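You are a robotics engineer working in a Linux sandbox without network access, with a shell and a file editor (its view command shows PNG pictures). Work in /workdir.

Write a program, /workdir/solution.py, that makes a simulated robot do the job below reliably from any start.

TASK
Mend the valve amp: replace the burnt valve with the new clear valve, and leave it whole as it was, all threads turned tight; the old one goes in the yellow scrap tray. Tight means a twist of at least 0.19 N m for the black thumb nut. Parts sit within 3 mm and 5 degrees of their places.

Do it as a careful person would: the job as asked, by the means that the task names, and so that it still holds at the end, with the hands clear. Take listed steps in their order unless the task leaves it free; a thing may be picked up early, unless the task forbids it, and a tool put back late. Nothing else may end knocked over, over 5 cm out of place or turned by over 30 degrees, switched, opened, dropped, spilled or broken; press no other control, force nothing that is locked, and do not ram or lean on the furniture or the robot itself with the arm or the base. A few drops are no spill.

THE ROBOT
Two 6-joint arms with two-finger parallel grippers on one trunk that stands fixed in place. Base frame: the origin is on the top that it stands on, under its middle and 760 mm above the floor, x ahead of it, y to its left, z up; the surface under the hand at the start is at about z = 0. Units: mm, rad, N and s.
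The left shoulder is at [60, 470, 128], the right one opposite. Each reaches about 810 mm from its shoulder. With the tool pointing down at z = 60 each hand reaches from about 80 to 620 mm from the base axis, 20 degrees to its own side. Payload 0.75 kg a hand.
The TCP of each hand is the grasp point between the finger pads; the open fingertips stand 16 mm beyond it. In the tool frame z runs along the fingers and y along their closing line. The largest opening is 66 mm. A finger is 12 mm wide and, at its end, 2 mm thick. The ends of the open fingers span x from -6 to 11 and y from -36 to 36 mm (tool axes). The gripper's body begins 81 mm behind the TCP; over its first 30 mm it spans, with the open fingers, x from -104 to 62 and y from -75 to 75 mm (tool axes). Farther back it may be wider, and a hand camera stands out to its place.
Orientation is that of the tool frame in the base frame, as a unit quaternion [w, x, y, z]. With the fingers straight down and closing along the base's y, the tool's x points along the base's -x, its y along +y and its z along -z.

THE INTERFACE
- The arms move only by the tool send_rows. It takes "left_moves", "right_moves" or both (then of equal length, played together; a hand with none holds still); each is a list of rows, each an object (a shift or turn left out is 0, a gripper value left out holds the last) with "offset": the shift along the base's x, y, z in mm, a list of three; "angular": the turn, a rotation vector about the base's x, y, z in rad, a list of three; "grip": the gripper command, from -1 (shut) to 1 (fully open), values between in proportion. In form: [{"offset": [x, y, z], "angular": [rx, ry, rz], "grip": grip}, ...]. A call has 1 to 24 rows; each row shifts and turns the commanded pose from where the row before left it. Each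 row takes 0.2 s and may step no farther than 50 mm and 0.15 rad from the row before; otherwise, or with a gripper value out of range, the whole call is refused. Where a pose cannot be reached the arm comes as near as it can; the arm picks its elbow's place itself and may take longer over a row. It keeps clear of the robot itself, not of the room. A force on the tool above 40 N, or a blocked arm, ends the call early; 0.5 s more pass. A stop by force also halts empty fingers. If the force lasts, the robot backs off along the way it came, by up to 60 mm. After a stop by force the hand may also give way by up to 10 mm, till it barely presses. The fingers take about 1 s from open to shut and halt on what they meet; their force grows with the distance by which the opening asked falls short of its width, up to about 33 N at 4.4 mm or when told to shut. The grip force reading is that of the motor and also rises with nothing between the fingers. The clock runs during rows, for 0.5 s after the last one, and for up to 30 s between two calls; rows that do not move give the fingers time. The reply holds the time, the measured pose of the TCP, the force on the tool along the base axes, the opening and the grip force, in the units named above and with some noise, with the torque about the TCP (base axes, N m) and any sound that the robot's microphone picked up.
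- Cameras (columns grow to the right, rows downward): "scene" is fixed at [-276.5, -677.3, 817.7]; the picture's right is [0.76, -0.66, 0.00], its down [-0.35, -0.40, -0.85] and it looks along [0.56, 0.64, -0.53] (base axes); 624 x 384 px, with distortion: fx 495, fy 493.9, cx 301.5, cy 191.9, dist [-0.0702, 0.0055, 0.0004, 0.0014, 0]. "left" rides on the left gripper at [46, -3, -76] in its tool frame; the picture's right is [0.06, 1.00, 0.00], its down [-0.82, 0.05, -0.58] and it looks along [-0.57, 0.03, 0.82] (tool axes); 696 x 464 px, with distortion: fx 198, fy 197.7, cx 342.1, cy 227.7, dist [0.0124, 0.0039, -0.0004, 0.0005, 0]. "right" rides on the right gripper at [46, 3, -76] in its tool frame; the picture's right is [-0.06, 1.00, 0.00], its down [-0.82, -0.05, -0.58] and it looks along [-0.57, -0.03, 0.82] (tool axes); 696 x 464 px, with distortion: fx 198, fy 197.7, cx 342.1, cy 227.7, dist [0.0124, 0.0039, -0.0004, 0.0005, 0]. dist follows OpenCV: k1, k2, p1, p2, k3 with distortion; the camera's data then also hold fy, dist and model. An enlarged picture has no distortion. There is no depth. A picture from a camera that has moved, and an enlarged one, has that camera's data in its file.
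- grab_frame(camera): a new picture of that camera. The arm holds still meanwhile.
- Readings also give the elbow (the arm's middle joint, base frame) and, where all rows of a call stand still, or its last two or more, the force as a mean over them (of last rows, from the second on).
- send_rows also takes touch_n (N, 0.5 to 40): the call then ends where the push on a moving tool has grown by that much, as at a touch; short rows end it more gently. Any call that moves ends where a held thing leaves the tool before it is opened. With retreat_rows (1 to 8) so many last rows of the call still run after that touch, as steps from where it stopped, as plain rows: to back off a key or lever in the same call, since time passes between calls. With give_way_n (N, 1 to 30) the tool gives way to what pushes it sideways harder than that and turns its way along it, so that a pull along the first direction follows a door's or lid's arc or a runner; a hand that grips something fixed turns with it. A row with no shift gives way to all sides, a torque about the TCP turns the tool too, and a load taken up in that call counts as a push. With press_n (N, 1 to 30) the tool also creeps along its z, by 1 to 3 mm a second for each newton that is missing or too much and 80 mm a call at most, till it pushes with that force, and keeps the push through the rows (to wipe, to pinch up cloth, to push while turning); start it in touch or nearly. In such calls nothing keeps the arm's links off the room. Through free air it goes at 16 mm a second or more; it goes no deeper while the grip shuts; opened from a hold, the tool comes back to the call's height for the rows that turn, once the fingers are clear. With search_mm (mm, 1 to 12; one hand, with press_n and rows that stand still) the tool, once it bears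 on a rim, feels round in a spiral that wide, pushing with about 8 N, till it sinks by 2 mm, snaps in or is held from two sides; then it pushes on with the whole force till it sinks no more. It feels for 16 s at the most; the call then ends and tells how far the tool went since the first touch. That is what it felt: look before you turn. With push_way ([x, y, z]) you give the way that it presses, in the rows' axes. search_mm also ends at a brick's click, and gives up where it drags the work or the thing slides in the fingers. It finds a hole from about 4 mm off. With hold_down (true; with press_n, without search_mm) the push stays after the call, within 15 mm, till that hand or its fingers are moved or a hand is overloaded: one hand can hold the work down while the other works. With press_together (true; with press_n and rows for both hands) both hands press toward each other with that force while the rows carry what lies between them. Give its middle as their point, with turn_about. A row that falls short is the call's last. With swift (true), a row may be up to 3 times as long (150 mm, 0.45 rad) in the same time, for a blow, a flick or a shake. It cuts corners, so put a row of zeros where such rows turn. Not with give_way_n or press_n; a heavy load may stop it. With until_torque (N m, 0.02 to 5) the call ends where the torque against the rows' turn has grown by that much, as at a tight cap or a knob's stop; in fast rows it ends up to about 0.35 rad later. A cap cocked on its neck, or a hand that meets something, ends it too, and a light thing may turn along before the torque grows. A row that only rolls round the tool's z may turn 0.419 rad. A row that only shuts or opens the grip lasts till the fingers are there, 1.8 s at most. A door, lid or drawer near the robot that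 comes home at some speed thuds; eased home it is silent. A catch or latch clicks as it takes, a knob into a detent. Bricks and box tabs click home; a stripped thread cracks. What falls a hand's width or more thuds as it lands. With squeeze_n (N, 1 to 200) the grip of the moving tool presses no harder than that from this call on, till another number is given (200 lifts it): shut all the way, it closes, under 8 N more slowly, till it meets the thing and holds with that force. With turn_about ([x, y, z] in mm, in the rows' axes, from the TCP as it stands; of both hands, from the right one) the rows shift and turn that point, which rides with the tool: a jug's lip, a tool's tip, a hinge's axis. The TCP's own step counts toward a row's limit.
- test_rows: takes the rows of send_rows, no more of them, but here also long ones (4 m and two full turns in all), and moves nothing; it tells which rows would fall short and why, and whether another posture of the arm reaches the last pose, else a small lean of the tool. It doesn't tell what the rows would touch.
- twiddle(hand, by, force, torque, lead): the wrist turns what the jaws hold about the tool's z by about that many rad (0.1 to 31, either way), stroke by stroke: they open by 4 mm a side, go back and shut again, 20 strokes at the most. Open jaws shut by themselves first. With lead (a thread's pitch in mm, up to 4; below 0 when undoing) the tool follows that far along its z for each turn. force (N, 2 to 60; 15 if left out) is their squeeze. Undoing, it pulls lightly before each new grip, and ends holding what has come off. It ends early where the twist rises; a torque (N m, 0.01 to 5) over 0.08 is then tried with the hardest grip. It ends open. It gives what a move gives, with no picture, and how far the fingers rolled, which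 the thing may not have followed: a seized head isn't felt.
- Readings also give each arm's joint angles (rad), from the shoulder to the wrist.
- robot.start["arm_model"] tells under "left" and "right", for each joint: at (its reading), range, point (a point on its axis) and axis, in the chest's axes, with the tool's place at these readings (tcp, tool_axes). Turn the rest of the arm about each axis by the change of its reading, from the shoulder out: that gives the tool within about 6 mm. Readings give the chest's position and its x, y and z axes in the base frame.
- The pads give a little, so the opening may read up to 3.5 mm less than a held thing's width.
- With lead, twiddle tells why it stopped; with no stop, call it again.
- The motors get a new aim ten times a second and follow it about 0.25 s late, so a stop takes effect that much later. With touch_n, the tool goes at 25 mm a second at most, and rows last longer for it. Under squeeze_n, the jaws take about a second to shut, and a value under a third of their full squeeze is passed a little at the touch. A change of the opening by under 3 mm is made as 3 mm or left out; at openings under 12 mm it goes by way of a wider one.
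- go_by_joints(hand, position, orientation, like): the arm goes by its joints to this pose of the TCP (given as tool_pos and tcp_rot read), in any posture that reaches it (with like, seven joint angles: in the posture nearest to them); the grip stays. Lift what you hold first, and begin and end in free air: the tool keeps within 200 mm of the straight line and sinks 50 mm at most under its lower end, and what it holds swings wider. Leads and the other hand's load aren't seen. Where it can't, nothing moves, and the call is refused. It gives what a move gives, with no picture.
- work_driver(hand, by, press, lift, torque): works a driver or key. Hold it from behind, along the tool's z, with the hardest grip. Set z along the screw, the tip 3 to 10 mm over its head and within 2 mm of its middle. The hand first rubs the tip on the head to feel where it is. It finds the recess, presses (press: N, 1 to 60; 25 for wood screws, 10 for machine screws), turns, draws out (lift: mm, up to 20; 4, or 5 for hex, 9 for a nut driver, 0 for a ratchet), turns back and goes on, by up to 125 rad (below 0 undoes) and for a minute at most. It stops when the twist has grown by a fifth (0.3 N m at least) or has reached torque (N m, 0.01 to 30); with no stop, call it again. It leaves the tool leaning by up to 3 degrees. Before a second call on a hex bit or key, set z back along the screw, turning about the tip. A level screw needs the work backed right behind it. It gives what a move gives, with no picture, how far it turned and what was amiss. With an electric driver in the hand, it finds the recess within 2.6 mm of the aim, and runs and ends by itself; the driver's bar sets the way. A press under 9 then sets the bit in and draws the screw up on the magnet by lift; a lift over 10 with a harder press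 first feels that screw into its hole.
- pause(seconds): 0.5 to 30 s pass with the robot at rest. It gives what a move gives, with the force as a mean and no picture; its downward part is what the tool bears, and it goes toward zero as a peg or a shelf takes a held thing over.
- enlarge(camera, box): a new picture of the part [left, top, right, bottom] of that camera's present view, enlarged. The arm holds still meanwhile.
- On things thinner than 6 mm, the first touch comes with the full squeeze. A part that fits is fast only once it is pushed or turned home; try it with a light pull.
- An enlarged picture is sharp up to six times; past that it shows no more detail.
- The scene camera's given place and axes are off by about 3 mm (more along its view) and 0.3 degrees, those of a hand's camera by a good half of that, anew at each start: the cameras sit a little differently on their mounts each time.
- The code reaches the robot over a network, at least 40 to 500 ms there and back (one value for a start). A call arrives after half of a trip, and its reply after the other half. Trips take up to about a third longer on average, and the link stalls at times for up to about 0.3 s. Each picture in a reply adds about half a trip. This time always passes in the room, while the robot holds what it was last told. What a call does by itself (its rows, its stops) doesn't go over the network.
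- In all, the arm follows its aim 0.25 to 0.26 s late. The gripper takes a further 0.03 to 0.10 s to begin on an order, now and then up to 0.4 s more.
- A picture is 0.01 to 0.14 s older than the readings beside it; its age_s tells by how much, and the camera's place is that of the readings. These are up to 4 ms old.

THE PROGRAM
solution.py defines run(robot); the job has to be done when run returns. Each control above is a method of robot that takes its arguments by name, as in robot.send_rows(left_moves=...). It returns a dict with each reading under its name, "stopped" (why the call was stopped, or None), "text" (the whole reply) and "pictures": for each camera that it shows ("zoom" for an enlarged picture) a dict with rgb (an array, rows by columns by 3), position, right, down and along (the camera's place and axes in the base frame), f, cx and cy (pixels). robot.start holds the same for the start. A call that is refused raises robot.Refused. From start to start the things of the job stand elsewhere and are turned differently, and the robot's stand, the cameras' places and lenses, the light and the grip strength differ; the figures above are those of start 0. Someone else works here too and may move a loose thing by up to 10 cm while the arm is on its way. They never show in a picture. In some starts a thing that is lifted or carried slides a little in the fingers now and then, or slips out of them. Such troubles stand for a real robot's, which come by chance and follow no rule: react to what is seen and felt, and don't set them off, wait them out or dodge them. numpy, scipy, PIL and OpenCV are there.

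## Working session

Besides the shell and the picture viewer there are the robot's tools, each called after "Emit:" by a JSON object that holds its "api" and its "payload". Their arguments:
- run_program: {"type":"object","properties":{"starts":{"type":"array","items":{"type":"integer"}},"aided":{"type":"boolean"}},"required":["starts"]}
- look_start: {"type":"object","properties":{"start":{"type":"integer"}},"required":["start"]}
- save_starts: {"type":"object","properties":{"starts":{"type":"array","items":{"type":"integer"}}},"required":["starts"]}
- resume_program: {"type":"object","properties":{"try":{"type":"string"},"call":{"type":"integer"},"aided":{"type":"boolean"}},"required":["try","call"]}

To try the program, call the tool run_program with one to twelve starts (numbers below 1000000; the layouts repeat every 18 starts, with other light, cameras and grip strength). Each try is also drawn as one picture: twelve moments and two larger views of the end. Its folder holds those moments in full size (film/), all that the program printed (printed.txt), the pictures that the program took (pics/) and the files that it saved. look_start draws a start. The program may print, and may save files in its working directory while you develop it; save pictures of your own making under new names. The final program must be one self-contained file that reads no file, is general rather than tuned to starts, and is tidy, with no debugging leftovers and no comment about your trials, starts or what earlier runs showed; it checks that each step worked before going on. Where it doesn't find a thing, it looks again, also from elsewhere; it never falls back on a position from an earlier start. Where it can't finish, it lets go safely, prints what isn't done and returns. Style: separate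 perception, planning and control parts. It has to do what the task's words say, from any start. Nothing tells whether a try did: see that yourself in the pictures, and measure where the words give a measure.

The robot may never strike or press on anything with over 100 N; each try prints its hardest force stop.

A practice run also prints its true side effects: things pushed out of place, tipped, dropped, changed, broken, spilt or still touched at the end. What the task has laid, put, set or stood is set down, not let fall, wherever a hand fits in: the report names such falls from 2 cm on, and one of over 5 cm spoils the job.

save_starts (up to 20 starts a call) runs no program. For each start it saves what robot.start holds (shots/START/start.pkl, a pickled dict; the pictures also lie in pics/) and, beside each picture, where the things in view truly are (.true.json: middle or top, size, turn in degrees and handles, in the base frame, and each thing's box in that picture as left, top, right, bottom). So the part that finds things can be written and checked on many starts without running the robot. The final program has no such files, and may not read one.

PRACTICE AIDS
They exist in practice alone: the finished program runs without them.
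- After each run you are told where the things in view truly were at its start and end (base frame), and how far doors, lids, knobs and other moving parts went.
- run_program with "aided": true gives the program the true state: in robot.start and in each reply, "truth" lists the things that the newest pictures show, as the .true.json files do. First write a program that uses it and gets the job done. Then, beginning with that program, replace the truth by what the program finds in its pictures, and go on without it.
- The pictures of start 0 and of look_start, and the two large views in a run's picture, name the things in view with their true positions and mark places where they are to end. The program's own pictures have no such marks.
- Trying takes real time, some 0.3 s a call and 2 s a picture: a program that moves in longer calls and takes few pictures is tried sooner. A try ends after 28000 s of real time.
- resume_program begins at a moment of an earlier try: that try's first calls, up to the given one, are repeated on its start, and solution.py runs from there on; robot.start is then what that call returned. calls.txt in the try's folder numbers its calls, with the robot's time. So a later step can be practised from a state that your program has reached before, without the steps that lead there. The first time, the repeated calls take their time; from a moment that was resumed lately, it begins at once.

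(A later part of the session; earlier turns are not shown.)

```bash
cd /workdir && cat src/p3_search.py src/p4_planning.py
```

```text
class Plan:
    """A level slice of the room around a point, as one picture shows it."""

    def __init__(self, picture, camera, centre, reach, cell, blocked=None):
        steps = np.arange(-reach, reach + 0.1, cell)
        self.cell, self.points = cell, centre + np.stack(np.meshgrid(steps, steps, [0.0]), -1)[:, :, 0]
        seen = apply(inverse(camera @ picture.lens), self.points)
        self.pixels = picture.project(seen).astype(np.float32)
        self.valid = picture.shows(seen, 0)
        if blocked:
            self.valid[self.valid.copy()] = ~blocked(self.points[self.valid])

    def of(self, image):
        values = cv2.remap(image.astype(np.float32), self.pixels[..., 0], self.pixels[..., 1], cv2.INTER_LINEAR)
        return values * self.valid

    def within(self, pose, half):
        return np.all(abs(apply(inverse(pose), self.points)[..., :2]) < half, axis=-1)

    def find(self, values, half, band, count=1):
        """The best places for a rectangle (or a disc, given one radius) high in value, with a low band round it."""
        size = int((norm(half) + band) / self.cell)
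        grid = np.stack(np.meshgrid(*[np.arange(-size, size + 1) * self.cell] * 2), -1)
        yaws = np.arange(0, np.pi, 3 * DEG) if len(half) == 2 else [0.0]
        scores = []
        for yaw in yaws:
            local = abs(grid @ rot((0, 0, yaw))[:2, :2]) if len(half) == 2 else norm(grid, axis=-1, keepdims=True)
            outside = (local - half).max(-1)
            kernel = ((outside < 0) * 2.0 - (outside < band)) / (outside < 0).sum()
            scores.append(cv2.filter2D(values.astype(np.float32), -1, kernel, borderType=cv2.BORDER_CONSTANT))
        turns, best = np.argmax(scores, axis=0), np.max(scores, axis=0)
        places = []
        for _ in range(count):
            at = np.unravel_index(np.argmax(best), best.shape)
            places.append((float(best[at]), upright(self.points[at], yaws[turns[at]])))
            best[norm(self.points - self.points[at], axis=-1) < 1.7 * max(half)] = -np.inf
        return places


def by_score(rated):
    """The items of (score, item) pairs, best first."""
    return [item for _, item in sorted(rated, key=lambda pair: -pair[0])]


def find_mats(picture, camera, blocked=None):
    """The scores and poses, up to a half turn, of what looks like a blue mat with something red on it."""
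    plan, over = (Plan(picture, camera, (300, 0, MAT_HEIGHT + z), 750, 6, blocked) for z in (0, CHASSIS_HEIGHT))
    red = over.of(picture.mask("red"))
    return [(score, pose) for score, pose in plan.find(plan.of(picture.mask("blue")), MAT_HALF, 60, 3)
            if score > 0.08 and red[over.within(pose, np.subtract(MAT_HALF, 20))].mean() > 0.02]


class Sign:
    """How a loose part shows from above: as a patch of a colour, so far over its support.

    The part has one of the given poses on that patch, shifted by up to reach. It counts as found
    where the given share of its outline lies on edges.
    """

    def __init__(self, colour, half, height, poses, reach, doubt, share):
        self.colour, self.half, self.height = colour, half, height
        self.poses, self.reach, self.doubt, self.share = poses, reach, doubt, share


def lying(yaw=0.0, slope=0.0):
    """The pose of a valve that lies with its middle at the origin, or with one end propped up from there."""
    return upright((0, 0, 28 * abs(slope)), yaw) @ frame(rot((0, slope - np.pi / 2, 0))) @ shift(z=-VALVE_HEIGHT / 2)


SIGNS = {
    "nut": Sign("dark", (NUT_RADIUS + 3,), 8.0, [shift(z=-8.0)], 6, spread(2, 4, 2), 0.66),
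    "guard": Sign("grey", GUARD_HALF, GUARD_DEPTH, [shift()], 6, spread(4, 6, 8, 4), 0.68),
    "valve": Sign("dark", (VALVE_RADIUS + 3,), VALVE_RADIUS,
                  [lying(yaw * DEG, slope * DEG) @ shift(z=18) for yaw in range(0, 360, 8) for slope in (-22, 0, 22)],
                  21, np.array([5, 2, 3, 4 * DEG, 10 * DEG, 0]), 0.54),
}


class Bench(World):
    """The world of this job: a board with the amp, a spare valve and the scrap tray on it."""

    GRIP_PLAY = np.array([0.4, 0, 1.0, 0, 0.6 * DEG, 0])

    def __init__(self, chain, mount):
        super().__init__(chain, mount)
        self.board, self.amp = self.add("board", BOARD), self.add("amp", AMP)
        self.guard, self.tray = self.add("guard", GUARD), self.add("tray", TRAY)
        self.nuts = [self.add("thumb nut", NUT) for _ in STUDS]
        self.valves = [self.add("fitted valve", VALVE) for _ in SOCKETS]
        self.spare = self.add("new valve", CLEAR_VALVE)
        self.taken_from = None

    @property
    def held(self):
        return next((body for body in self.parts if body.parent is self.hand), None)

    def take(self, body):
        """From now on the part goes with the hand, midway between the fingers."""
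        self.taken_from, seat = (body.parent, self.pose(body, body.parent)), self.pose(body, self.hand)
        seat[1, 3] = seat[1, 2] * (seat[:3, 2] @ seat[:3, 3])
        self.put(body, self.hand, seat, spread(0.2, 0.5, 0.4, 0.5 * (body is self.guard)))

    def lose(self, body):
        """Gives a part up for lost. What is left of its estimate is the place where it last rested."""
        body.last_seen = self.middle(body)
        rest = self.taken_from if body is self.held else (body.parent, self.pose(body, body.parent))
        self.put(body, *rest, spread(0, 0))
        body.located = False

    def lies(self, body):
        return tilt_of(self.pose(body)) > 45 * DEG

    def middle(self, body, on=None):
        return apply(self.pose(body, on), (0, 0, VALVE_HEIGHT / 2 * (body.kind == "valve")))

    def offset(self, body, seat):
        """How far a part lies beside and over a seat on the amp, and by how much it is turned from it."""
        pose = inverse(seat) @ self.pose(body, self.amp)
        turn = norm(rotvec(pose[:3, :3])) if body is self.guard else tilt_of(pose)
        return norm(pose[:2, 3]), pose[2, 3], turn

    def sits(self, body, seat, height):
        """Whether a part is on a seat of the amp, or at most so far over it."""
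        beside, over, turn = self.offset(body, seat)
        return body is not self.held and beside < 4 and over < height and turn < 10 * DEG

    def in_tray(self, body):
        middle = self.middle(body, self.tray)
        return body is not self.held and np.all(abs(middle[:2]) < np.subtract(TRAY_HALF, 15)) and middle[2] < 28

    def blocked(self, picture, by_parts=False):
        """A test for the points that the fingers hide in the present view, and the parts too if asked."""
        layout = self.layout(self.state)
        if by_parts:
            return lambda points: Fit(self, picture).hidden(points, layout, margin=2.0)
        return lambda points: self.behind_fingers(apply(inverse(layout[self.camera][0]), points))

    def plan(self, picture, centre, reach, cell, by_parts=False):
        return Plan(picture, self.pose(self.camera), centre, reach, cell, self.blocked(picture, by_parts))

    def update(self, picture):
        """Follows all located parts in a new picture."""
        for body in (self.board, self.amp):
            self.loosen(body, spread(0.15, 0, 0, 0.03))
        if self.held:
            play = twist_map(inverse(self.held.seat)) * self.GRIP_PLAY
            self.cov[self.held.slot, self.held.slot] += play @ play.T
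        fit = self.check_slide(self.check_hand(Fit(self, picture).track()))
        fit.accept()
        if self.guard.located and self.guard.parent is not self.amp:
            self.count_slots(picture)
        return fit

    def check_hand(self, fit):
        """The fit, or a clearly better one that has the hand farther off its expected place."""
        before, (count, share) = self.snapshot(), fit.agreement(self.board, self.amp)
        if count > 40 and share < 0.6:
            self.loosen(self.hand, 5 * self.HAND_ERROR)
            freer = Fit(self, fit.picture).track()
            if freer.agreement(self.board, self.amp)[1] > 0.75:
                return freer
            self.restore(before)
        return fit

    def check_slide(self, fit):
        """The fit, or a clearly better one that has the held part slid along the fingers."""
        before, body = self.snapshot(), self.held
        if body and not fit.shows(body, 0.8):
            seat, doubt = self.pose(body, self.hand), spread(0.2, 1.5, 0.4, 0.5 * (body is self.guard))
            guesses = [[(body, self.hand, raised(seat, way), doubt)] for way in (-3, 2, 5, 8)]
            share, slid = fit.agreement(body)[1], self.choose(fit.picture, guesses, [body])
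            if slid.shows(body, share + 0.12):
                return slid
            self.restore(before)
        return fit

    def count_slots(self, picture):
        """The guard also fits a picture when it is placed whole slots off; this moves it to where it fits best."""
        seat, rated = self.guard.seat, []
        for slots in range(-3, 4):
            self.guard.seat, fit = seat @ shift(y=slots * SLOT_PITCH), Fit(self, picture)
            fit.match(2)
            rated.append((fit.score(self.guard) + 5 * (slots == 0), self.guard.seat))
        self.guard.seat = by_score(rated)[0]

    def choose(self, picture, guesses, judged):
        """Tries each guess, a list of arguments for put, and keeps the one that fits the picture best."""
        before, trials = self.snapshot(), []
        for guess in guesses:
            self.restore(before)
            for placing in guess:
                self.put(*placing)
            fit = Fit(self, picture).track()
            trials.append((fit.score(*judged), (fit, self.snapshot())))
        fit, best = by_score(trials)[0]
        self.restore(best)
        return fit

    def mats(self, picture):
        return by_score(find_mats(picture, self.pose(self.camera), self.blocked(picture)))

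    def find_amp(self, picture, mat):
        """The pose of the red chassis on or at this mat, up to a half turn, or None."""
        plan = self.plan(picture, mat[:3, 3] + CHASSIS_HEIGHT * UP, 420, 3)
        red = plan.of(picture.mask("red")) * plan.within(mat, np.add(MAT_HALF, 30))
        score, pose = plan.find(red, CHASSIS_HALF, 25)[0]
        return raised(pose, -CHASSIS_HEIGHT) if score > 0.08 else None

    def untouched(self):
        """The placings of all parts as they are before the repair."""
        return [(self.guard, self.amp, shift(*GUARD_AT, GUARD_HEIGHT), spread(0.5, 0.05, 0.05, 0.25)),
                (self.spare, self.board, shift(*BLOCK_AT, BLOCK_HEIGHT), spread(0.5, 0.1)),
                *((nut, self.amp, shift(*at, GUARD_HEIGHT), spread(0.1, 0.1)) for nut, at in zip(self.nuts, STUDS)),
                *((valve, self.amp, shift(*at, SOCKET_HEIGHT), spread(0.1, 0.2, 0.3))
                  for valve, at in zip(self.valves, SOCKETS))]

    def discover(self, picture):
        """Locates the board and the amp in a view from above. True if they are seen beyond doubt."""
        if self.amp.located:
            fit = Fit(self, picture).track()
            if fit.shows(BOARD[0], 0.65) and fit.shows(AMP[0], 0.65):
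                fit.accept()
                return True
        parts = [] if self.amp.located else self.untouched()
        turns = [upright((0, 0, 0), yaw) for yaw in (0, np.pi)]
        for mat in self.mats(picture):
            amp, before = self.find_amp(picture, mat), self.snapshot()
            if amp is None:
                continue
            guesses = [[(self.board, None, mat @ first, spread(30, 2, 0.1, 4)),
                        (self.amp, self.board, inverse(mat @ first) @ amp @ second, spread(12, 0.1, 0.03, 3)), *parts]
                       for first in turns for second in turns]
            fit = self.choose(picture, guesses, self.bodies)
            if fit.shows(self.board, 0.65) and fit.shows(self.amp) and (not parts or fit.shows(self.guard, 0.6)):
                fit.accept()
                return True
            self.restore(before)
        return False

    def on_board(self, pose):
        """A pose at the mat's height as a seat on the board, lowered to the table where it is beside the mat."""
        seat = inverse(self.pose(self.board)) @ pose
        return seat if np.all(abs(seat[:2, 3]) < np.add(MAT_HALF, 5)) else raised(seat, -MAT_HEIGHT)

    def tray_colour(self, picture, plan):
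        """Where a plan has the tray's colour. Off the mat, only a pure yellow tells it from wood."""
        pale = picture.mask("warm") | picture.mask("glaring") & ~picture.mask("blue")
        return np.where(plan.within(self.pose(self.board), MAT_HALF), plan.of(pale), plan.of(picture.mask("yellow")))

    def find_tray(self, picture):
        """Locates the tray, if most of it is in view."""
        self.tray.located, board = False, self.pose(self.board)
        plan = self.plan(picture, board[:3, 3] + 15 * UP, 440, 3.5, by_parts=True)
        yellow = self.tray_colour(picture, plan) * plan.within(board, np.add(MAT_HALF, 130))
        score, pose = plan.find(yellow + 0.5 * ~plan.valid, TRAY_HALF, 20)[0]
        if score > 0.47:
            self.put(self.tray, self.board, self.on_board(raised(pose, -15)), spread(0, 0))
        return self.tray.located

    def tray_floor(self, picture):
        """The shares of the tray's floor, as far as it is in view, that are yellow and that something dark covers."""
        tray = self.pose(self.tray)
        plan = self.plan(picture, tray[:3, 3] + (TRAY_HEIGHT + 3) * UP, 70, 2, by_parts=True)
        floor = plan.within(tray, np.subtract(TRAY_HALF, 6)) & plan.valid
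        if not floor.any():
            return 0.0, 0.0
        light = plan.of(picture.rgb.max(-1))[floor]
        return self.tray_colour(picture, plan)[floor].mean(), np.mean(light < 0.35 * np.percentile(light, 70))

    def supports(self, body):
        """The level tops that a loose part may lie on, each with its half size."""
        tops = [(self.board, 0, np.add(MAT_HALF, 150)), (self.amp, CHASSIS_HEIGHT, CHASSIS_HALF),
                (self.guard, 0, GUARD_HALF)]
        if body is self.guard:
            tops = [tops[0], (self.amp, GUARD_HEIGHT - GUARD_DEPTH, np.add(CHASSIS_HALF, 30))]
        return [(top, raised(self.pose(top), height), half) for top, height, half in tops
                if top.located and top is not self.held]

    def patches(self, body, picture):
        """The patches of a picture that are likeliest to be a lost part, as poses on the board."""
        sign, rated = SIGNS[body.kind], []
        mask, hidden = picture.mask(sign.colour), self.blocked(picture, by_parts=True)
        for top, surface, half in self.supports(body):
            plan = self.plan(picture, surface[:3, 3] + sign.height * UP, max(half) + max(sign.half) + 20, 2.5)
            for score, patch in plan.find(plan.of(mask), sign.half, 6, 40):
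                point = patch[:3, 3]
                if score > 0.15 and np.all(abs(apply(inverse(surface), point)[:2]) < half) and not hidden(point[None]):
                    seat = self.on_board(patch) if top is self.board else inverse(self.pose(self.board)) @ patch
                    rated.append((score - norm((point - body.last_seen)[:2]) / 1000, seat))
        return by_score(rated)[:4]

    def recognise(self, body, patch, picture):
        """Locates a lost part, if a close picture shows it at this patch."""
        sign, before, rated = SIGNS[body.kind], self.snapshot(), []
        for pose in sign.poses:
            self.put(body, self.board, patch @ pose, sign.doubt)
            contrast, way = Fit(self, picture).slide(body, sign.reach)
            rated.append((contrast, shift(*way @ self.pose(self.board)[:3, :3]) @ body.seat))
        self.restore(before)
        return self.confirm([(body, self.board, seat, sign.doubt) for seat in by_score(rated)[:3]], picture, sign.share)

    def recall(self, body, picture):
        """Locates a lost part, if a close picture shows it where it last rested."""
        return self.confirm([(body, body.parent, body.seat, spread(2, 2, 2, 2 * (body is self.guard)))], picture, 0.58)

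    def confirm(self, placings, picture, share):
        body, before = placings[0][0], self.snapshot()
        fit = self.choose(picture, [[placing] for placing in placings], [body])
        mixed_up = body.kind == "valve" and self.lies(body) and self.sooty(picture, body) == (body is self.spare)
        if fit.shows(body, share) and fit.agreement(body)[0] > 40 and not mixed_up:
            fit.accept()
        else:
            self.restore(before)
        return body.located

    def light_on(self, picture, body, points):
        """The logarithm of the brightness at a grid of points on a part."""
        pose = inverse(self.pose(self.camera) @ picture.lens) @ self.pose(body)
        return CUES["light"](picture.colours(picture.project(apply(pose, points))))

    def gloss(self, picture, valve):
        """How strongly the top of a valve mirrors the room: a good valve's does, a burnt one's is dull."""
        dome = [lathe([(radius, VALVE_HEIGHT - 0.03 * radius ** 2)]) for radius in np.arange(3, 12.1, 0.5)]
        light = self.light_on(picture, valve, dome)
        return float(np.mean(abs(light[2:] - light[:-2])) + np.mean(abs(light - np.roll(light, 1, axis=1))))

    def sooty(self, picture, valve):
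        """Whether a lying valve is much darker at its waist than at its top, as a burnt one is."""
        light = self.light_on(picture, valve, [[(13, y, z + d) for y in range(-6, 7) for d in range(-4, 5)]
                                               for z in (32, 56)])
        waist, top = np.median(light, axis=1)
        return waist < top - 0.45


# ======================================================================================
# Planning
# ======================================================================================

FINGER_REACH = 15.7


class Hold:
    """How a kind of part is held: the TCP's height on it, its width there, the opening before, the squeeze.

    The part reaches from depth under its own origin to top over it.
    """

    def __init__(self, height, width, opening, squeeze, depth, top, yaws):
        self.height, self.width, self.opening, self.squeeze = height, width, opening, squeeze
        self.depth, self.yaws = depth, np.radians(yaws)
        self.hover = top + FINGER_REACH - height + 25


NUT_HOLD = Hold(19.0, 2 * NUT_RADIUS - 1, 40, 22, 0.0, NUT_HEIGHT, range(0, 360, 15))
GUARD_HOLD = Hold(5.0, 2 * GUARD_HALF[0], 66, 28, GUARD_DEPTH, 0.0, (-90, 90))
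VALVE_HOLD = Hold(52.0, 2 * GLASS_RADIUS - 1, 46, 200, PIN_LENGTH, VALVE_HEIGHT, range(0, 360, 15))
HOLDS = {"nut": NUT_HOLD, "guard": GUARD_HOLD, "valve": VALVE_HOLD}


def hand_distance(points, opening):
    """How far each point (tool frame) lies from the fingers, the gripper's body and the camera."""
    x, y, z = points[:, 0], abs(points[:, 1]), points[:, 2]
    back = FINGER_REACH - z
    finger = np.max([-back, back - 97, opening / 2 - y, 0.9 * (y - opening / 2 - 3 - 0.45 * back),
                     abs(x - 2.5) - 8.5 - 0.25 * back], axis=0)
    body = np.max([z + 81, -104 - x, x - 62, y - 75], axis=0)
    camera = np.max([z + 60, abs(x - 50) - 25, y - 25], axis=0)
    return np.min([finger, body, camera], axis=0)


class Planner:
    """Chooses grasps, parking places and ways that the arm can reach and that keep the hand clear."""

    ROOM = 12.0

    def __init__(self, bench):
        self.bench, self.chain = bench, bench.chain

    def bearing(self, point):
        """The heading from the shoulder to a point."""
        x, y = point[:2] - self.chain.shoulder[:2]
        return np.arctan2(y, x)

    def wrist_turn(self, pose):
        return abs(wrap(yaw_of(pose) - self.bearing(pose[:3, 3])))

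    def joints(self, pose):
        """The joint readings for a pose that the arm reaches with some height to spare, or None."""
        joints = self.bench.joints_for(pose, self.chain.zero)
        if joints is None:
            return None
        joints[5] = wrap(joints[5])
        spare = self.bench.joints_for(raised(pose, 12), joints)
        return joints if self.chain.allows(joints) and self.chain.allows(spare) else None

    def within_reach(self, pose):
        """The pose, leaning outward as little as it takes for the arm to reach it."""
        axis = np.cross(heading_way(self.bearing(pose[:3, 3])), UP)
        for lean in np.radians(range(0, 51, 3)):
            leaning = moved(pose, np.r_[0, 0, 0, axis * lean])
            if self.joints(leaning) is not None:
                return leaning
        raise Trouble("a place is out of the arm's reach")

    def obstacles(self, *ignored):
        layout = self.bench.layout(self.bench.state)
        return np.vstack([apply(layout[body][0], solid.skin) for body in self.bench.parts
                          if body not in ignored and body.parent is not self.bench.hand
                          for solid in body.solids if solid.planes is not None])

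    def fence(self):
        """Points a little beyond the board's far side, where other things may stand."""
        board = self.bench.pose(self.bench.board)
        side = np.sign(board[:2, 0] @ (board[:2, 3] - self.chain.shoulder[:2]))
        return apply(board, [(side * (MAT_HALF[0] + 50), y, z) for y in range(-300, 301, 15) for z in (60, 110, 160)])

    def grips(self, body):
        """Sets of hand poses on a part, the preferred one first. A fallen new valve is best taken aslant."""
        hold = HOLDS[body.kind]
        if not self.bench.lies(body):
            return [[pointing_down((0, 0, hold.height), yaw) for yaw in hold.yaws]]
        return [[pointing_down((6, 0, height), 0, -slant * DEG) for slant in slants for height in (40, 52)]
                for slants in [(50,)] * (body is self.bench.spare) + [(90, 70, 110)]]

    def best(self, choices, obstacles, body):
        """Of (choice, hand poses) pairs, the choice that is reachable and roomy, with little wrist turn.

        Also gives the room that is left round the hand, when it is open for this part.
        """
        points, opening, rated = np.vstack([obstacles, self.fence()]), HOLDS[body.kind].opening, []
        for choice, poses in choices:
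            room = min(self.ROOM, *(hand_distance(apply(inverse(pose), points), opening).min() for pose in poses))
            rated.append((room - max(map(self.wrist_turn, poses)), (choice, poses, room)))
        for choice, poses, room in by_score(rated):
            if all(self.joints(raised(pose, 30)) is not None for pose in poses):
                return choice, room
        return None, -np.inf

    def grip(self, body, *goals):
        """The hand's pose on a part for taking it from where it lies to these poses."""
        places, obstacles = [self.bench.pose(body), *goals], self.obstacles(body)
        options = [self.best([(grip, [place @ grip for place in places]) for grip in grips], obstacles, body)
                   for grips in self.grips(body)]
        grip, room = max(options, key=lambda option: min(option[1], 0))
        if room < -8:
            raise Trouble(f"the hand can't get at the {body.name}")
        return grip

    def carrying(self, body, support, seat):
        """The hand's pose that puts the held part at this pose on a support."""
        return self.bench.pose(support) @ seat @ self.bench.pose(self.bench.hand, body)

    def turned(self, body, support, seat, obstacles=None, count=24):
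        """A seat for the held part, turned about the vertical as suits the hand best, and the room that it leaves."""
        middle = apply(seat, self.bench.middle(body, body))
        seats = [upright(middle, yaw) @ shift(*-middle) @ seat for yaw in np.arange(count) * 2 * np.pi / count]
        return self.best([(each, [self.carrying(body, support, each)]) for each in seats],
                         self.obstacles(body) if obstacles is None else obstacles, body)

    def seat(self, body, support, seat):
        seat, room = self.turned(body, support, seat)
        if room < -8:
            raise Trouble(f"the hand can't get the {body.name} to its place")
        return seat

    def parking(self, body):
        """A free seat on the mat for the held part: the guard's next to the amp, others far from it."""
        bench, hold = self.bench, HOLDS[body.kind]
        board, amp = bench.pose(bench.board), bench.pose(bench.amp, bench.board)[:3, 3]
        shoulder, obstacles = apply(inverse(board), self.chain.shoulder), self.obstacles(body)
        others, skin = cKDTree(obstacles[:, :2]), np.vstack([solid.skin for solid in body.solids])
        rows = np.arange(25 - MAT_HALF[1], MAT_HALF[1] - 24.9, 5)
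        if body is bench.guard:
            seats = [upright((0, y, hold.depth), np.pi / 2) for y in rows]
            seats.sort(key=lambda seat: norm(seat[:3, 3] - amp))
        else:
            rest = shift(z=VALVE_RADIUS) @ lying() if bench.lies(body) else shift(z=hold.depth)
            seats = [shift(x, y) @ rest for x in np.arange(-60, 61, 5) for y in rows[::-3]]
            seats.sort(key=lambda seat: 0.1 * norm(seat[:3, 3] - shoulder) - abs(seat[1, 3] - amp[1]))
        for least in (self.ROOM, self.ROOM / 2, 0):
            for seat in seats:
                free = others.query(apply(board @ seat, skin)[:, :2])[0].min()
                if norm(seat[:2, 3] - shoulder[:2]) > 180 and free > least + 3:
                    seat, room = self.turned(body, bench.board, seat, obstacles, len(hold.yaws))
                    if room >= least and self.wrist_turn(self.carrying(body, bench.board, seat)) < 1.3:
                        return seat
        raise Trouble(f"there is no free place for the {body.name}")

    def laying(self, valve, place):
        """The hand's poses that stand a held valve's foot beyond a place and then let the valve swing down on it."""
        length = norm(apply(self.bench.pose(valve, self.bench.hand), (0, 0, -PIN_LENGTH)))
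        points, rated = self.obstacles(valve, self.bench.tray), []
        for lean in np.radians([20, 30, 40, 50]):
            for turn in np.radians(range(-60, 61, 15)):
                yaw = self.bearing(place) + turn
                foot = place + 36 * heading_way(yaw)
                poses = [pointing_down(foot + length * (np.cos(t) * UP - np.sin(t) * heading_way(yaw))
                                       + 2 * np.sin(t) * UP, yaw, lean) for t in np.linspace(lean, 72 * DEG, 12)]
                room = min(hand_distance(apply(inverse(pose), points), VALVE_HOLD.opening).min() for pose in poses)
                rated.append((min(room, self.ROOM) / 2 - abs(turn) - 3 * lean, poses))
        for poses in by_score(rated):
            if all(self.joints(pose) is not None for pose in (raised(poses[0], 50), poses[-1])):
                return poses
        raise Trouble("the place for the valve is out of the arm's reach")

    def transit_height(self):
        hold = HOLDS[self.bench.held.kind] if self.bench.held else None
        return MAT_HEIGHT + STUD_HEIGHT + 25 + (hold.height + hold.depth if hold else FINGER_REACH)

    def over(self, pose):
        return raised(pose, max(self.transit_height() - pose[2, 3], 0))

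    def way(self, *corners):
        """Poses along straight lines through the corners; those between may lean to stay within reach."""
        poses = []
        for start, end in zip(corners, corners[1:]):
            step = gap(start, end)
            count = int(np.ceil(max(norm(step[:3]) / 32, norm(step[3:]) / 0.12, 0.01)))
            poses += [self.within_reach(moved(start, step * k / count)) for k in range(1, count + 1)]
        return poses

    def view(self, point, height, along=None, ahead=0.0):
        """A pose at this height from which the camera sees the point clear of the fingers, or None.

        The picture's width runs along the y axis of the pose along, if one is given. The line of sight
        runs the given angle ahead of the tool's axis.
        """
        yaw = self.bearing(point)
        if along is not None:
            yaw += wrap(yaw_of(along) - yaw, np.pi)
        for lean in np.radians(range(0, 51, 5)):
            pose = pointing_down((0, 0, 0), yaw, lean)
            eye = apply(pose, self.bench.camera.seat[:3, 3])
            sight = np.tan(lean + ahead) * heading_way(yaw) - UP
            pose[:3, 3] = point - sight * (height + eye[2] - point[2]) - eye
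            if self.joints(pose) is not None:
                return pose
        return None

    def views(self, points, *manner):
        return (view for view in (self.view(point, *manner) for point in points) if view is not None)

    def overviews(self, mat):
        """Views of a whole mat from high above."""
        return self.views([apply(mat, (0, y, 0)) for y in (0, 70, -70)], 330, mat, 9 * DEG)

    def sweep(self):
        """Views of the room before the arm."""
        x, y, _ = self.chain.shoulder
        return self.views([np.array([x + 220, y * share, 0]) for share in (0.5, 0, 1)], 330, np.eye(4), 9 * DEG)

    def search_views(self, body):
        """Views that cover the board and its surroundings, beginning where a part was last seen."""
        board = self.bench.pose(self.bench.board)
        points = [apply(board, (x, y, 0)) for x in (-150, -50, 50) for y in (-270, -135, 0, 135, 270)]
        points.sort(key=lambda point: norm(point - body.last_seen))
        return self.views([body.last_seen * (1, 1, 0), *points], 290, board, 6 * DEG)
```

```bash
cd /workdir && cat src/p5_control.py
```

```text
# ======================================================================================
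# Control
# ======================================================================================

class Friction:
    """Learns how far each joint comes to rest off its order: its sag, plus its play in the way that it last went."""

    PLAY = np.array([4.5, 11.0, 9.0, 2.5, 2.5, 3.0]) * 1e-3
    SCATTER = np.array([2.0, 3.0, 3.0, 1.5, 1.5, 1.5]) * 1e-3
    CHANGE = np.array([0.005, 0.04, 0.03, 0.005, 0.02, 0.005])

    def __init__(self):
        self.state = np.column_stack([np.zeros(6), self.PLAY])
        self.cov = np.array([np.diag([0.015, 0.3 * play]) ** 2 for play in self.PLAY])

    def lag(self, way):
        return self.state[:, 0] + way * self.state[:, 1]

    def learn(self, lag, way, distance):
        for joint, (state, cov) in enumerate(zip(self.state, self.cov)):
            cov += np.diag([7e-4 + self.CHANGE[joint] * distance, self.PLAY[joint] * (0.02 + 0.2 * distance)]) ** 2
            if way[joint]:
                row = np.array([1, way[joint]])
                gain = cov @ row / (row @ cov @ row + self.SCATTER[joint] ** 2)
                state += gain * (lag[joint] - row @ state)
                cov -= np.outer(gain, row @ cov)


class Arm:
    """Moves one hand to true poses, by way of the bench's estimate of the reading errors.

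    The big joints stick and slip, so the last millimetres are made sideways by the wrist alone,
    and up and down by the shoulder alone.
    """

    SHOULDER, WRIST = [1], [3, 4, 5]
    STIFFNESS = np.array([120, 250, 260, np.inf, np.inf, np.inf])
    WRIST_RANGE = 2.85
    CAMERA_SHIFT = shift(-2.8)

    def __init__(self, robot, side):
        self.robot, self.side, self.chain = robot, side, Chain(robot.start, side)
        self.command = self.read_pose(robot.start)
        mount = inverse(self.command) @ Picture(robot.start["pictures"][side]).pose
        self.bench = Bench(self.chain, self.CAMERA_SHIFT @ mount)
        self.friction, self.trim = Friction(), np.zeros(6)
        self.take(robot.start)

    def read_pose(self, reply):
        return quaternion_frame(reply[self.side + "_tcp_rot"], reply[self.side + "_tool_pos"])

    def take(self, reply):
        rough = np.array(reply[self.side + "_joint angles"])[self.chain.live]
        joints = self.chain.solve(self.read_pose(reply), rough)
        self.reply, self.opening = reply, reply[self.side + "_opening"]
        self.bench.follow(rough if joints is None else joints, self.opening)

    @property
    def joints(self):
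        return self.bench.joints

    @property
    def pose(self):
        return self.bench.pose(self.bench.hand)

    @property
    def twist(self):
        """The torque against a roll that tightens, friction included."""
        return -self.command[:3, 2] @ self.reply[self.side + "_torque"]

    @property
    def push(self):
        return self.reply[self.side + "_wrist_force"][2]

    def heard(self, sound):
        return sound in str(self.reply.get("heard", ""))

    def call(self, control, **arguments):
        try:
            return getattr(self.robot, control)(**arguments)
        except self.robot.Refused as refusal:
            raise Trouble(f"the robot refused a call ({refusal})") from refusal

    def sync(self):
        """Orders the present pose outright, so that the order is known exactly. Needs free air."""
        pose = self.chain.forward(self.joints)[0]
        self.take(self.call("go_by_joints", hand=self.side, position=pose[:3, 3].tolist(),
                            orientation=quaternion_of(pose).tolist(), like=list(self.reply[self.side + "_joint angles"])))
        self.command = pose

    def lag(self):
        orders = self.chain.solve(self.command, self.joints)
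        return None if orders is None else orders - self.joints

    def rows_to(self, orders, least=1):
        rows, last = [], self.command
        for joints in orders:
            pose = self.chain.forward(joints)[0]
            step, last = gap(last, pose), pose
            count = int(np.ceil(max(norm(step[:3]) / 48, norm(step[3:]) / 0.145, least)))
            rows += [{"offset": (step[:3] / count).tolist(), "angular": (step[3:] / count).tolist()}] * count
        return rows

    def send(self, rows, **options):
        """Plays the rows; True if they ran to their end."""
        for first in range(0, len(rows), 24):
            batch = rows[first:first + 24]
            self.take(self.call("send_rows", **{self.side + "_moves": batch}, **options))
            if self.reply["stopped"]:
                self.command = self.read_pose(self.reply)
                return False
            for row in batch:
                self.command = moved(self.command, np.r_[row.get("offset", (0, 0, 0)), row.get("angular", (0, 0, 0))])
        return True

    def drive(self, path, free=True):
        """Goes through these joint readings. In free air, the miss at the end teaches the joints' friction."""
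        before, anchor, way, orders = self.joints, self.joints, np.zeros(6), []
        for joints in path:
            if not self.chain.allows(joints):
                raise Trouble("a pose is out of the arm's reach")
            going = abs(joints - anchor) > 8e-4
            way, anchor = np.where(going, np.sign(joints - anchor), way), np.where(going, joints, anchor)
            orders.append(joints + self.friction.lag(way))
        self.trim = np.zeros(6)
        if not self.send(self.rows_to(orders, 2 / len(orders))):
            return False
        if free and self.lag() is not None:
            self.friction.learn(self.lag(), way, norm((self.joints - before)[:3]))
        return True

    def follow(self, poses, free=True):
        path = [self.joints]
        for pose in poses:
            path.append(self.bench.joints_for(pose, path[-1]))
            if path[-1] is None:
                raise Trouble("a pose is out of the arm's reach")
        return self.drive(path[1:], free)

    def glide(self, goal, step, free=True):
        """Goes straight to the goal, by this many mm a row."""
        start = self.pose
        way = gap(start, goal)
        count = int(np.ceil(max(norm(way[:3]) / step, norm(way[3:]) / 0.1, 1)))
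        return self.follow([moved(start, way * k / count) for k in range(1, count + 1)], free)

    def fine_steps(self, goal, tip):
        """The turns of shoulder and of wrist that bring a tool point to its place, and how far each moves it."""
        pose, twists = self.chain.forward(self.joints)
        twists[:3] += np.cross(twists[3:].T, apply(pose, tip)).T
        task, used = twists[[0, 1, 2, 5]] * np.c_[[1, 1, 1, 60]], self.SHOULDER + self.WRIST
        joints = self.bench.joints_for(goal, self.joints)
        if joints is None:
            raise Trouble("a pose is out of the arm's reach")
        step = np.zeros(6)
        step[used] = np.linalg.solve(task[:, used], task @ (joints - self.joints))
        shoulder = step * np.isin(range(6), self.SHOULDER)
        return shoulder, norm(task @ shoulder), step - shoulder, norm(task @ (step - shoulder))

    def settle(self, goal, tolerance, tip=(0, 0, 0), above=0.0):
        """Brings a tool point to its place at the goal, or so far above it that the shoulder alone takes it there."""
        shoulder, _, _, _ = self.fine_steps(goal, tip)
        lift = self.fine_steps(raised(goal, above), tip)[0] - shoulder
        for _ in range(3):
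            shoulder, _, wrist, _ = self.fine_steps(goal, tip)
            rest = self.bench.joints_for(goal, self.joints) - self.joints - shoulder - wrist
            if norm(rest[[0, 2]]) < 0.009:
                break
            self.drive([self.joints + shoulder + wrist + rest + lift])
        for _ in range(5):
            shoulder, _, wrist, beside = self.fine_steps(goal, tip)
            high = abs(self.pose[2, 3] - goal[2, 3] - above) > 1 + above / 5
            if beside < tolerance and not high:
                break
            self.drive([self.joints + wrist + high * (shoulder + lift)])

    def sink(self, depth):
        """Lowers the hand slowly by the shoulder alone."""
        shoulder = self.fine_steps(raised(self.pose, -depth), (0, 0, 0))[0]
        return self.drive([self.joints + shoulder * share for share in np.linspace(0, 1, 2 + int(depth / 1.5))[1:]], False)

    def bear(self, line, force):
        """Pushes down with this force (pulls up with a negative one) while keeping to the line of a pose."""
        joints = self.bench.joints_for(raised(line, self.pose[2, 3] - line[2, 3]), self.joints)
        if joints is None:
            raise Trouble("a pose is out of the arm's reach")
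        self.trim = (self.trim + 0.8 * (joints - self.joints)) if force else np.zeros(6)
        give = self.chain.torques(joints, -force * UP) / self.STIFFNESS
        return self.send(self.rows_to([joints + self.friction.lag(0) + self.trim + give], 2))

    def relax(self):
        """Takes all push off the hand where it is."""
        return self.bear(self.pose, 0)

    def rise(self, height, **options):
        """Shifts straight up, or down, by plain rows, which need no exact knowledge of the order."""
        count = int(np.ceil(abs(height) / 10))
        return self.send([{"offset": [0.0, 0.0, float(height / count)]}] * count, **options) if count else True

    def roll(self, angle, step=0.41, **options):
        """Rolls about the tool's axis, positive to tighten."""
        count = int(np.ceil(abs(angle) / step))
        return self.send([{"angular": (self.command[:3, 2] * angle / count).tolist()}] * count, **options)

    def roll_to(self, wrist, **options):
        return abs(self.joints[5] - wrist) < 0.02 or self.roll(self.joints[5] - wrist, **options)

    def grip(self, opening, **options):
        return self.send([{"grip": float(np.clip(opening / 33 - 1, -1, 1))}], **options)

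    def picture(self):
        self.whole = Picture(self.call("grab_frame", camera=self.side)["pictures"][self.side])
        return self.whole

    def close_up(self, point, zoom=3.0):
        """An enlarged picture round a point of the view, of which a whole picture has just been taken."""
        half = self.whole.size / zoom / 2
        pixel = self.whole.project(apply(inverse(self.bench.pose(self.bench.camera)), point))
        centre = np.clip(pixel, half, self.whole.size - half)
        box = [int(v) for v in (*(centre - half), *(centre + half))]
        picture = Picture(self.call("enlarge", camera=self.side, box=box)["pictures"]["zoom"])
        picture.lens = frame(self.whole.pose[:3, :3].T @ picture.pose[:3, :3])
        return picture
```

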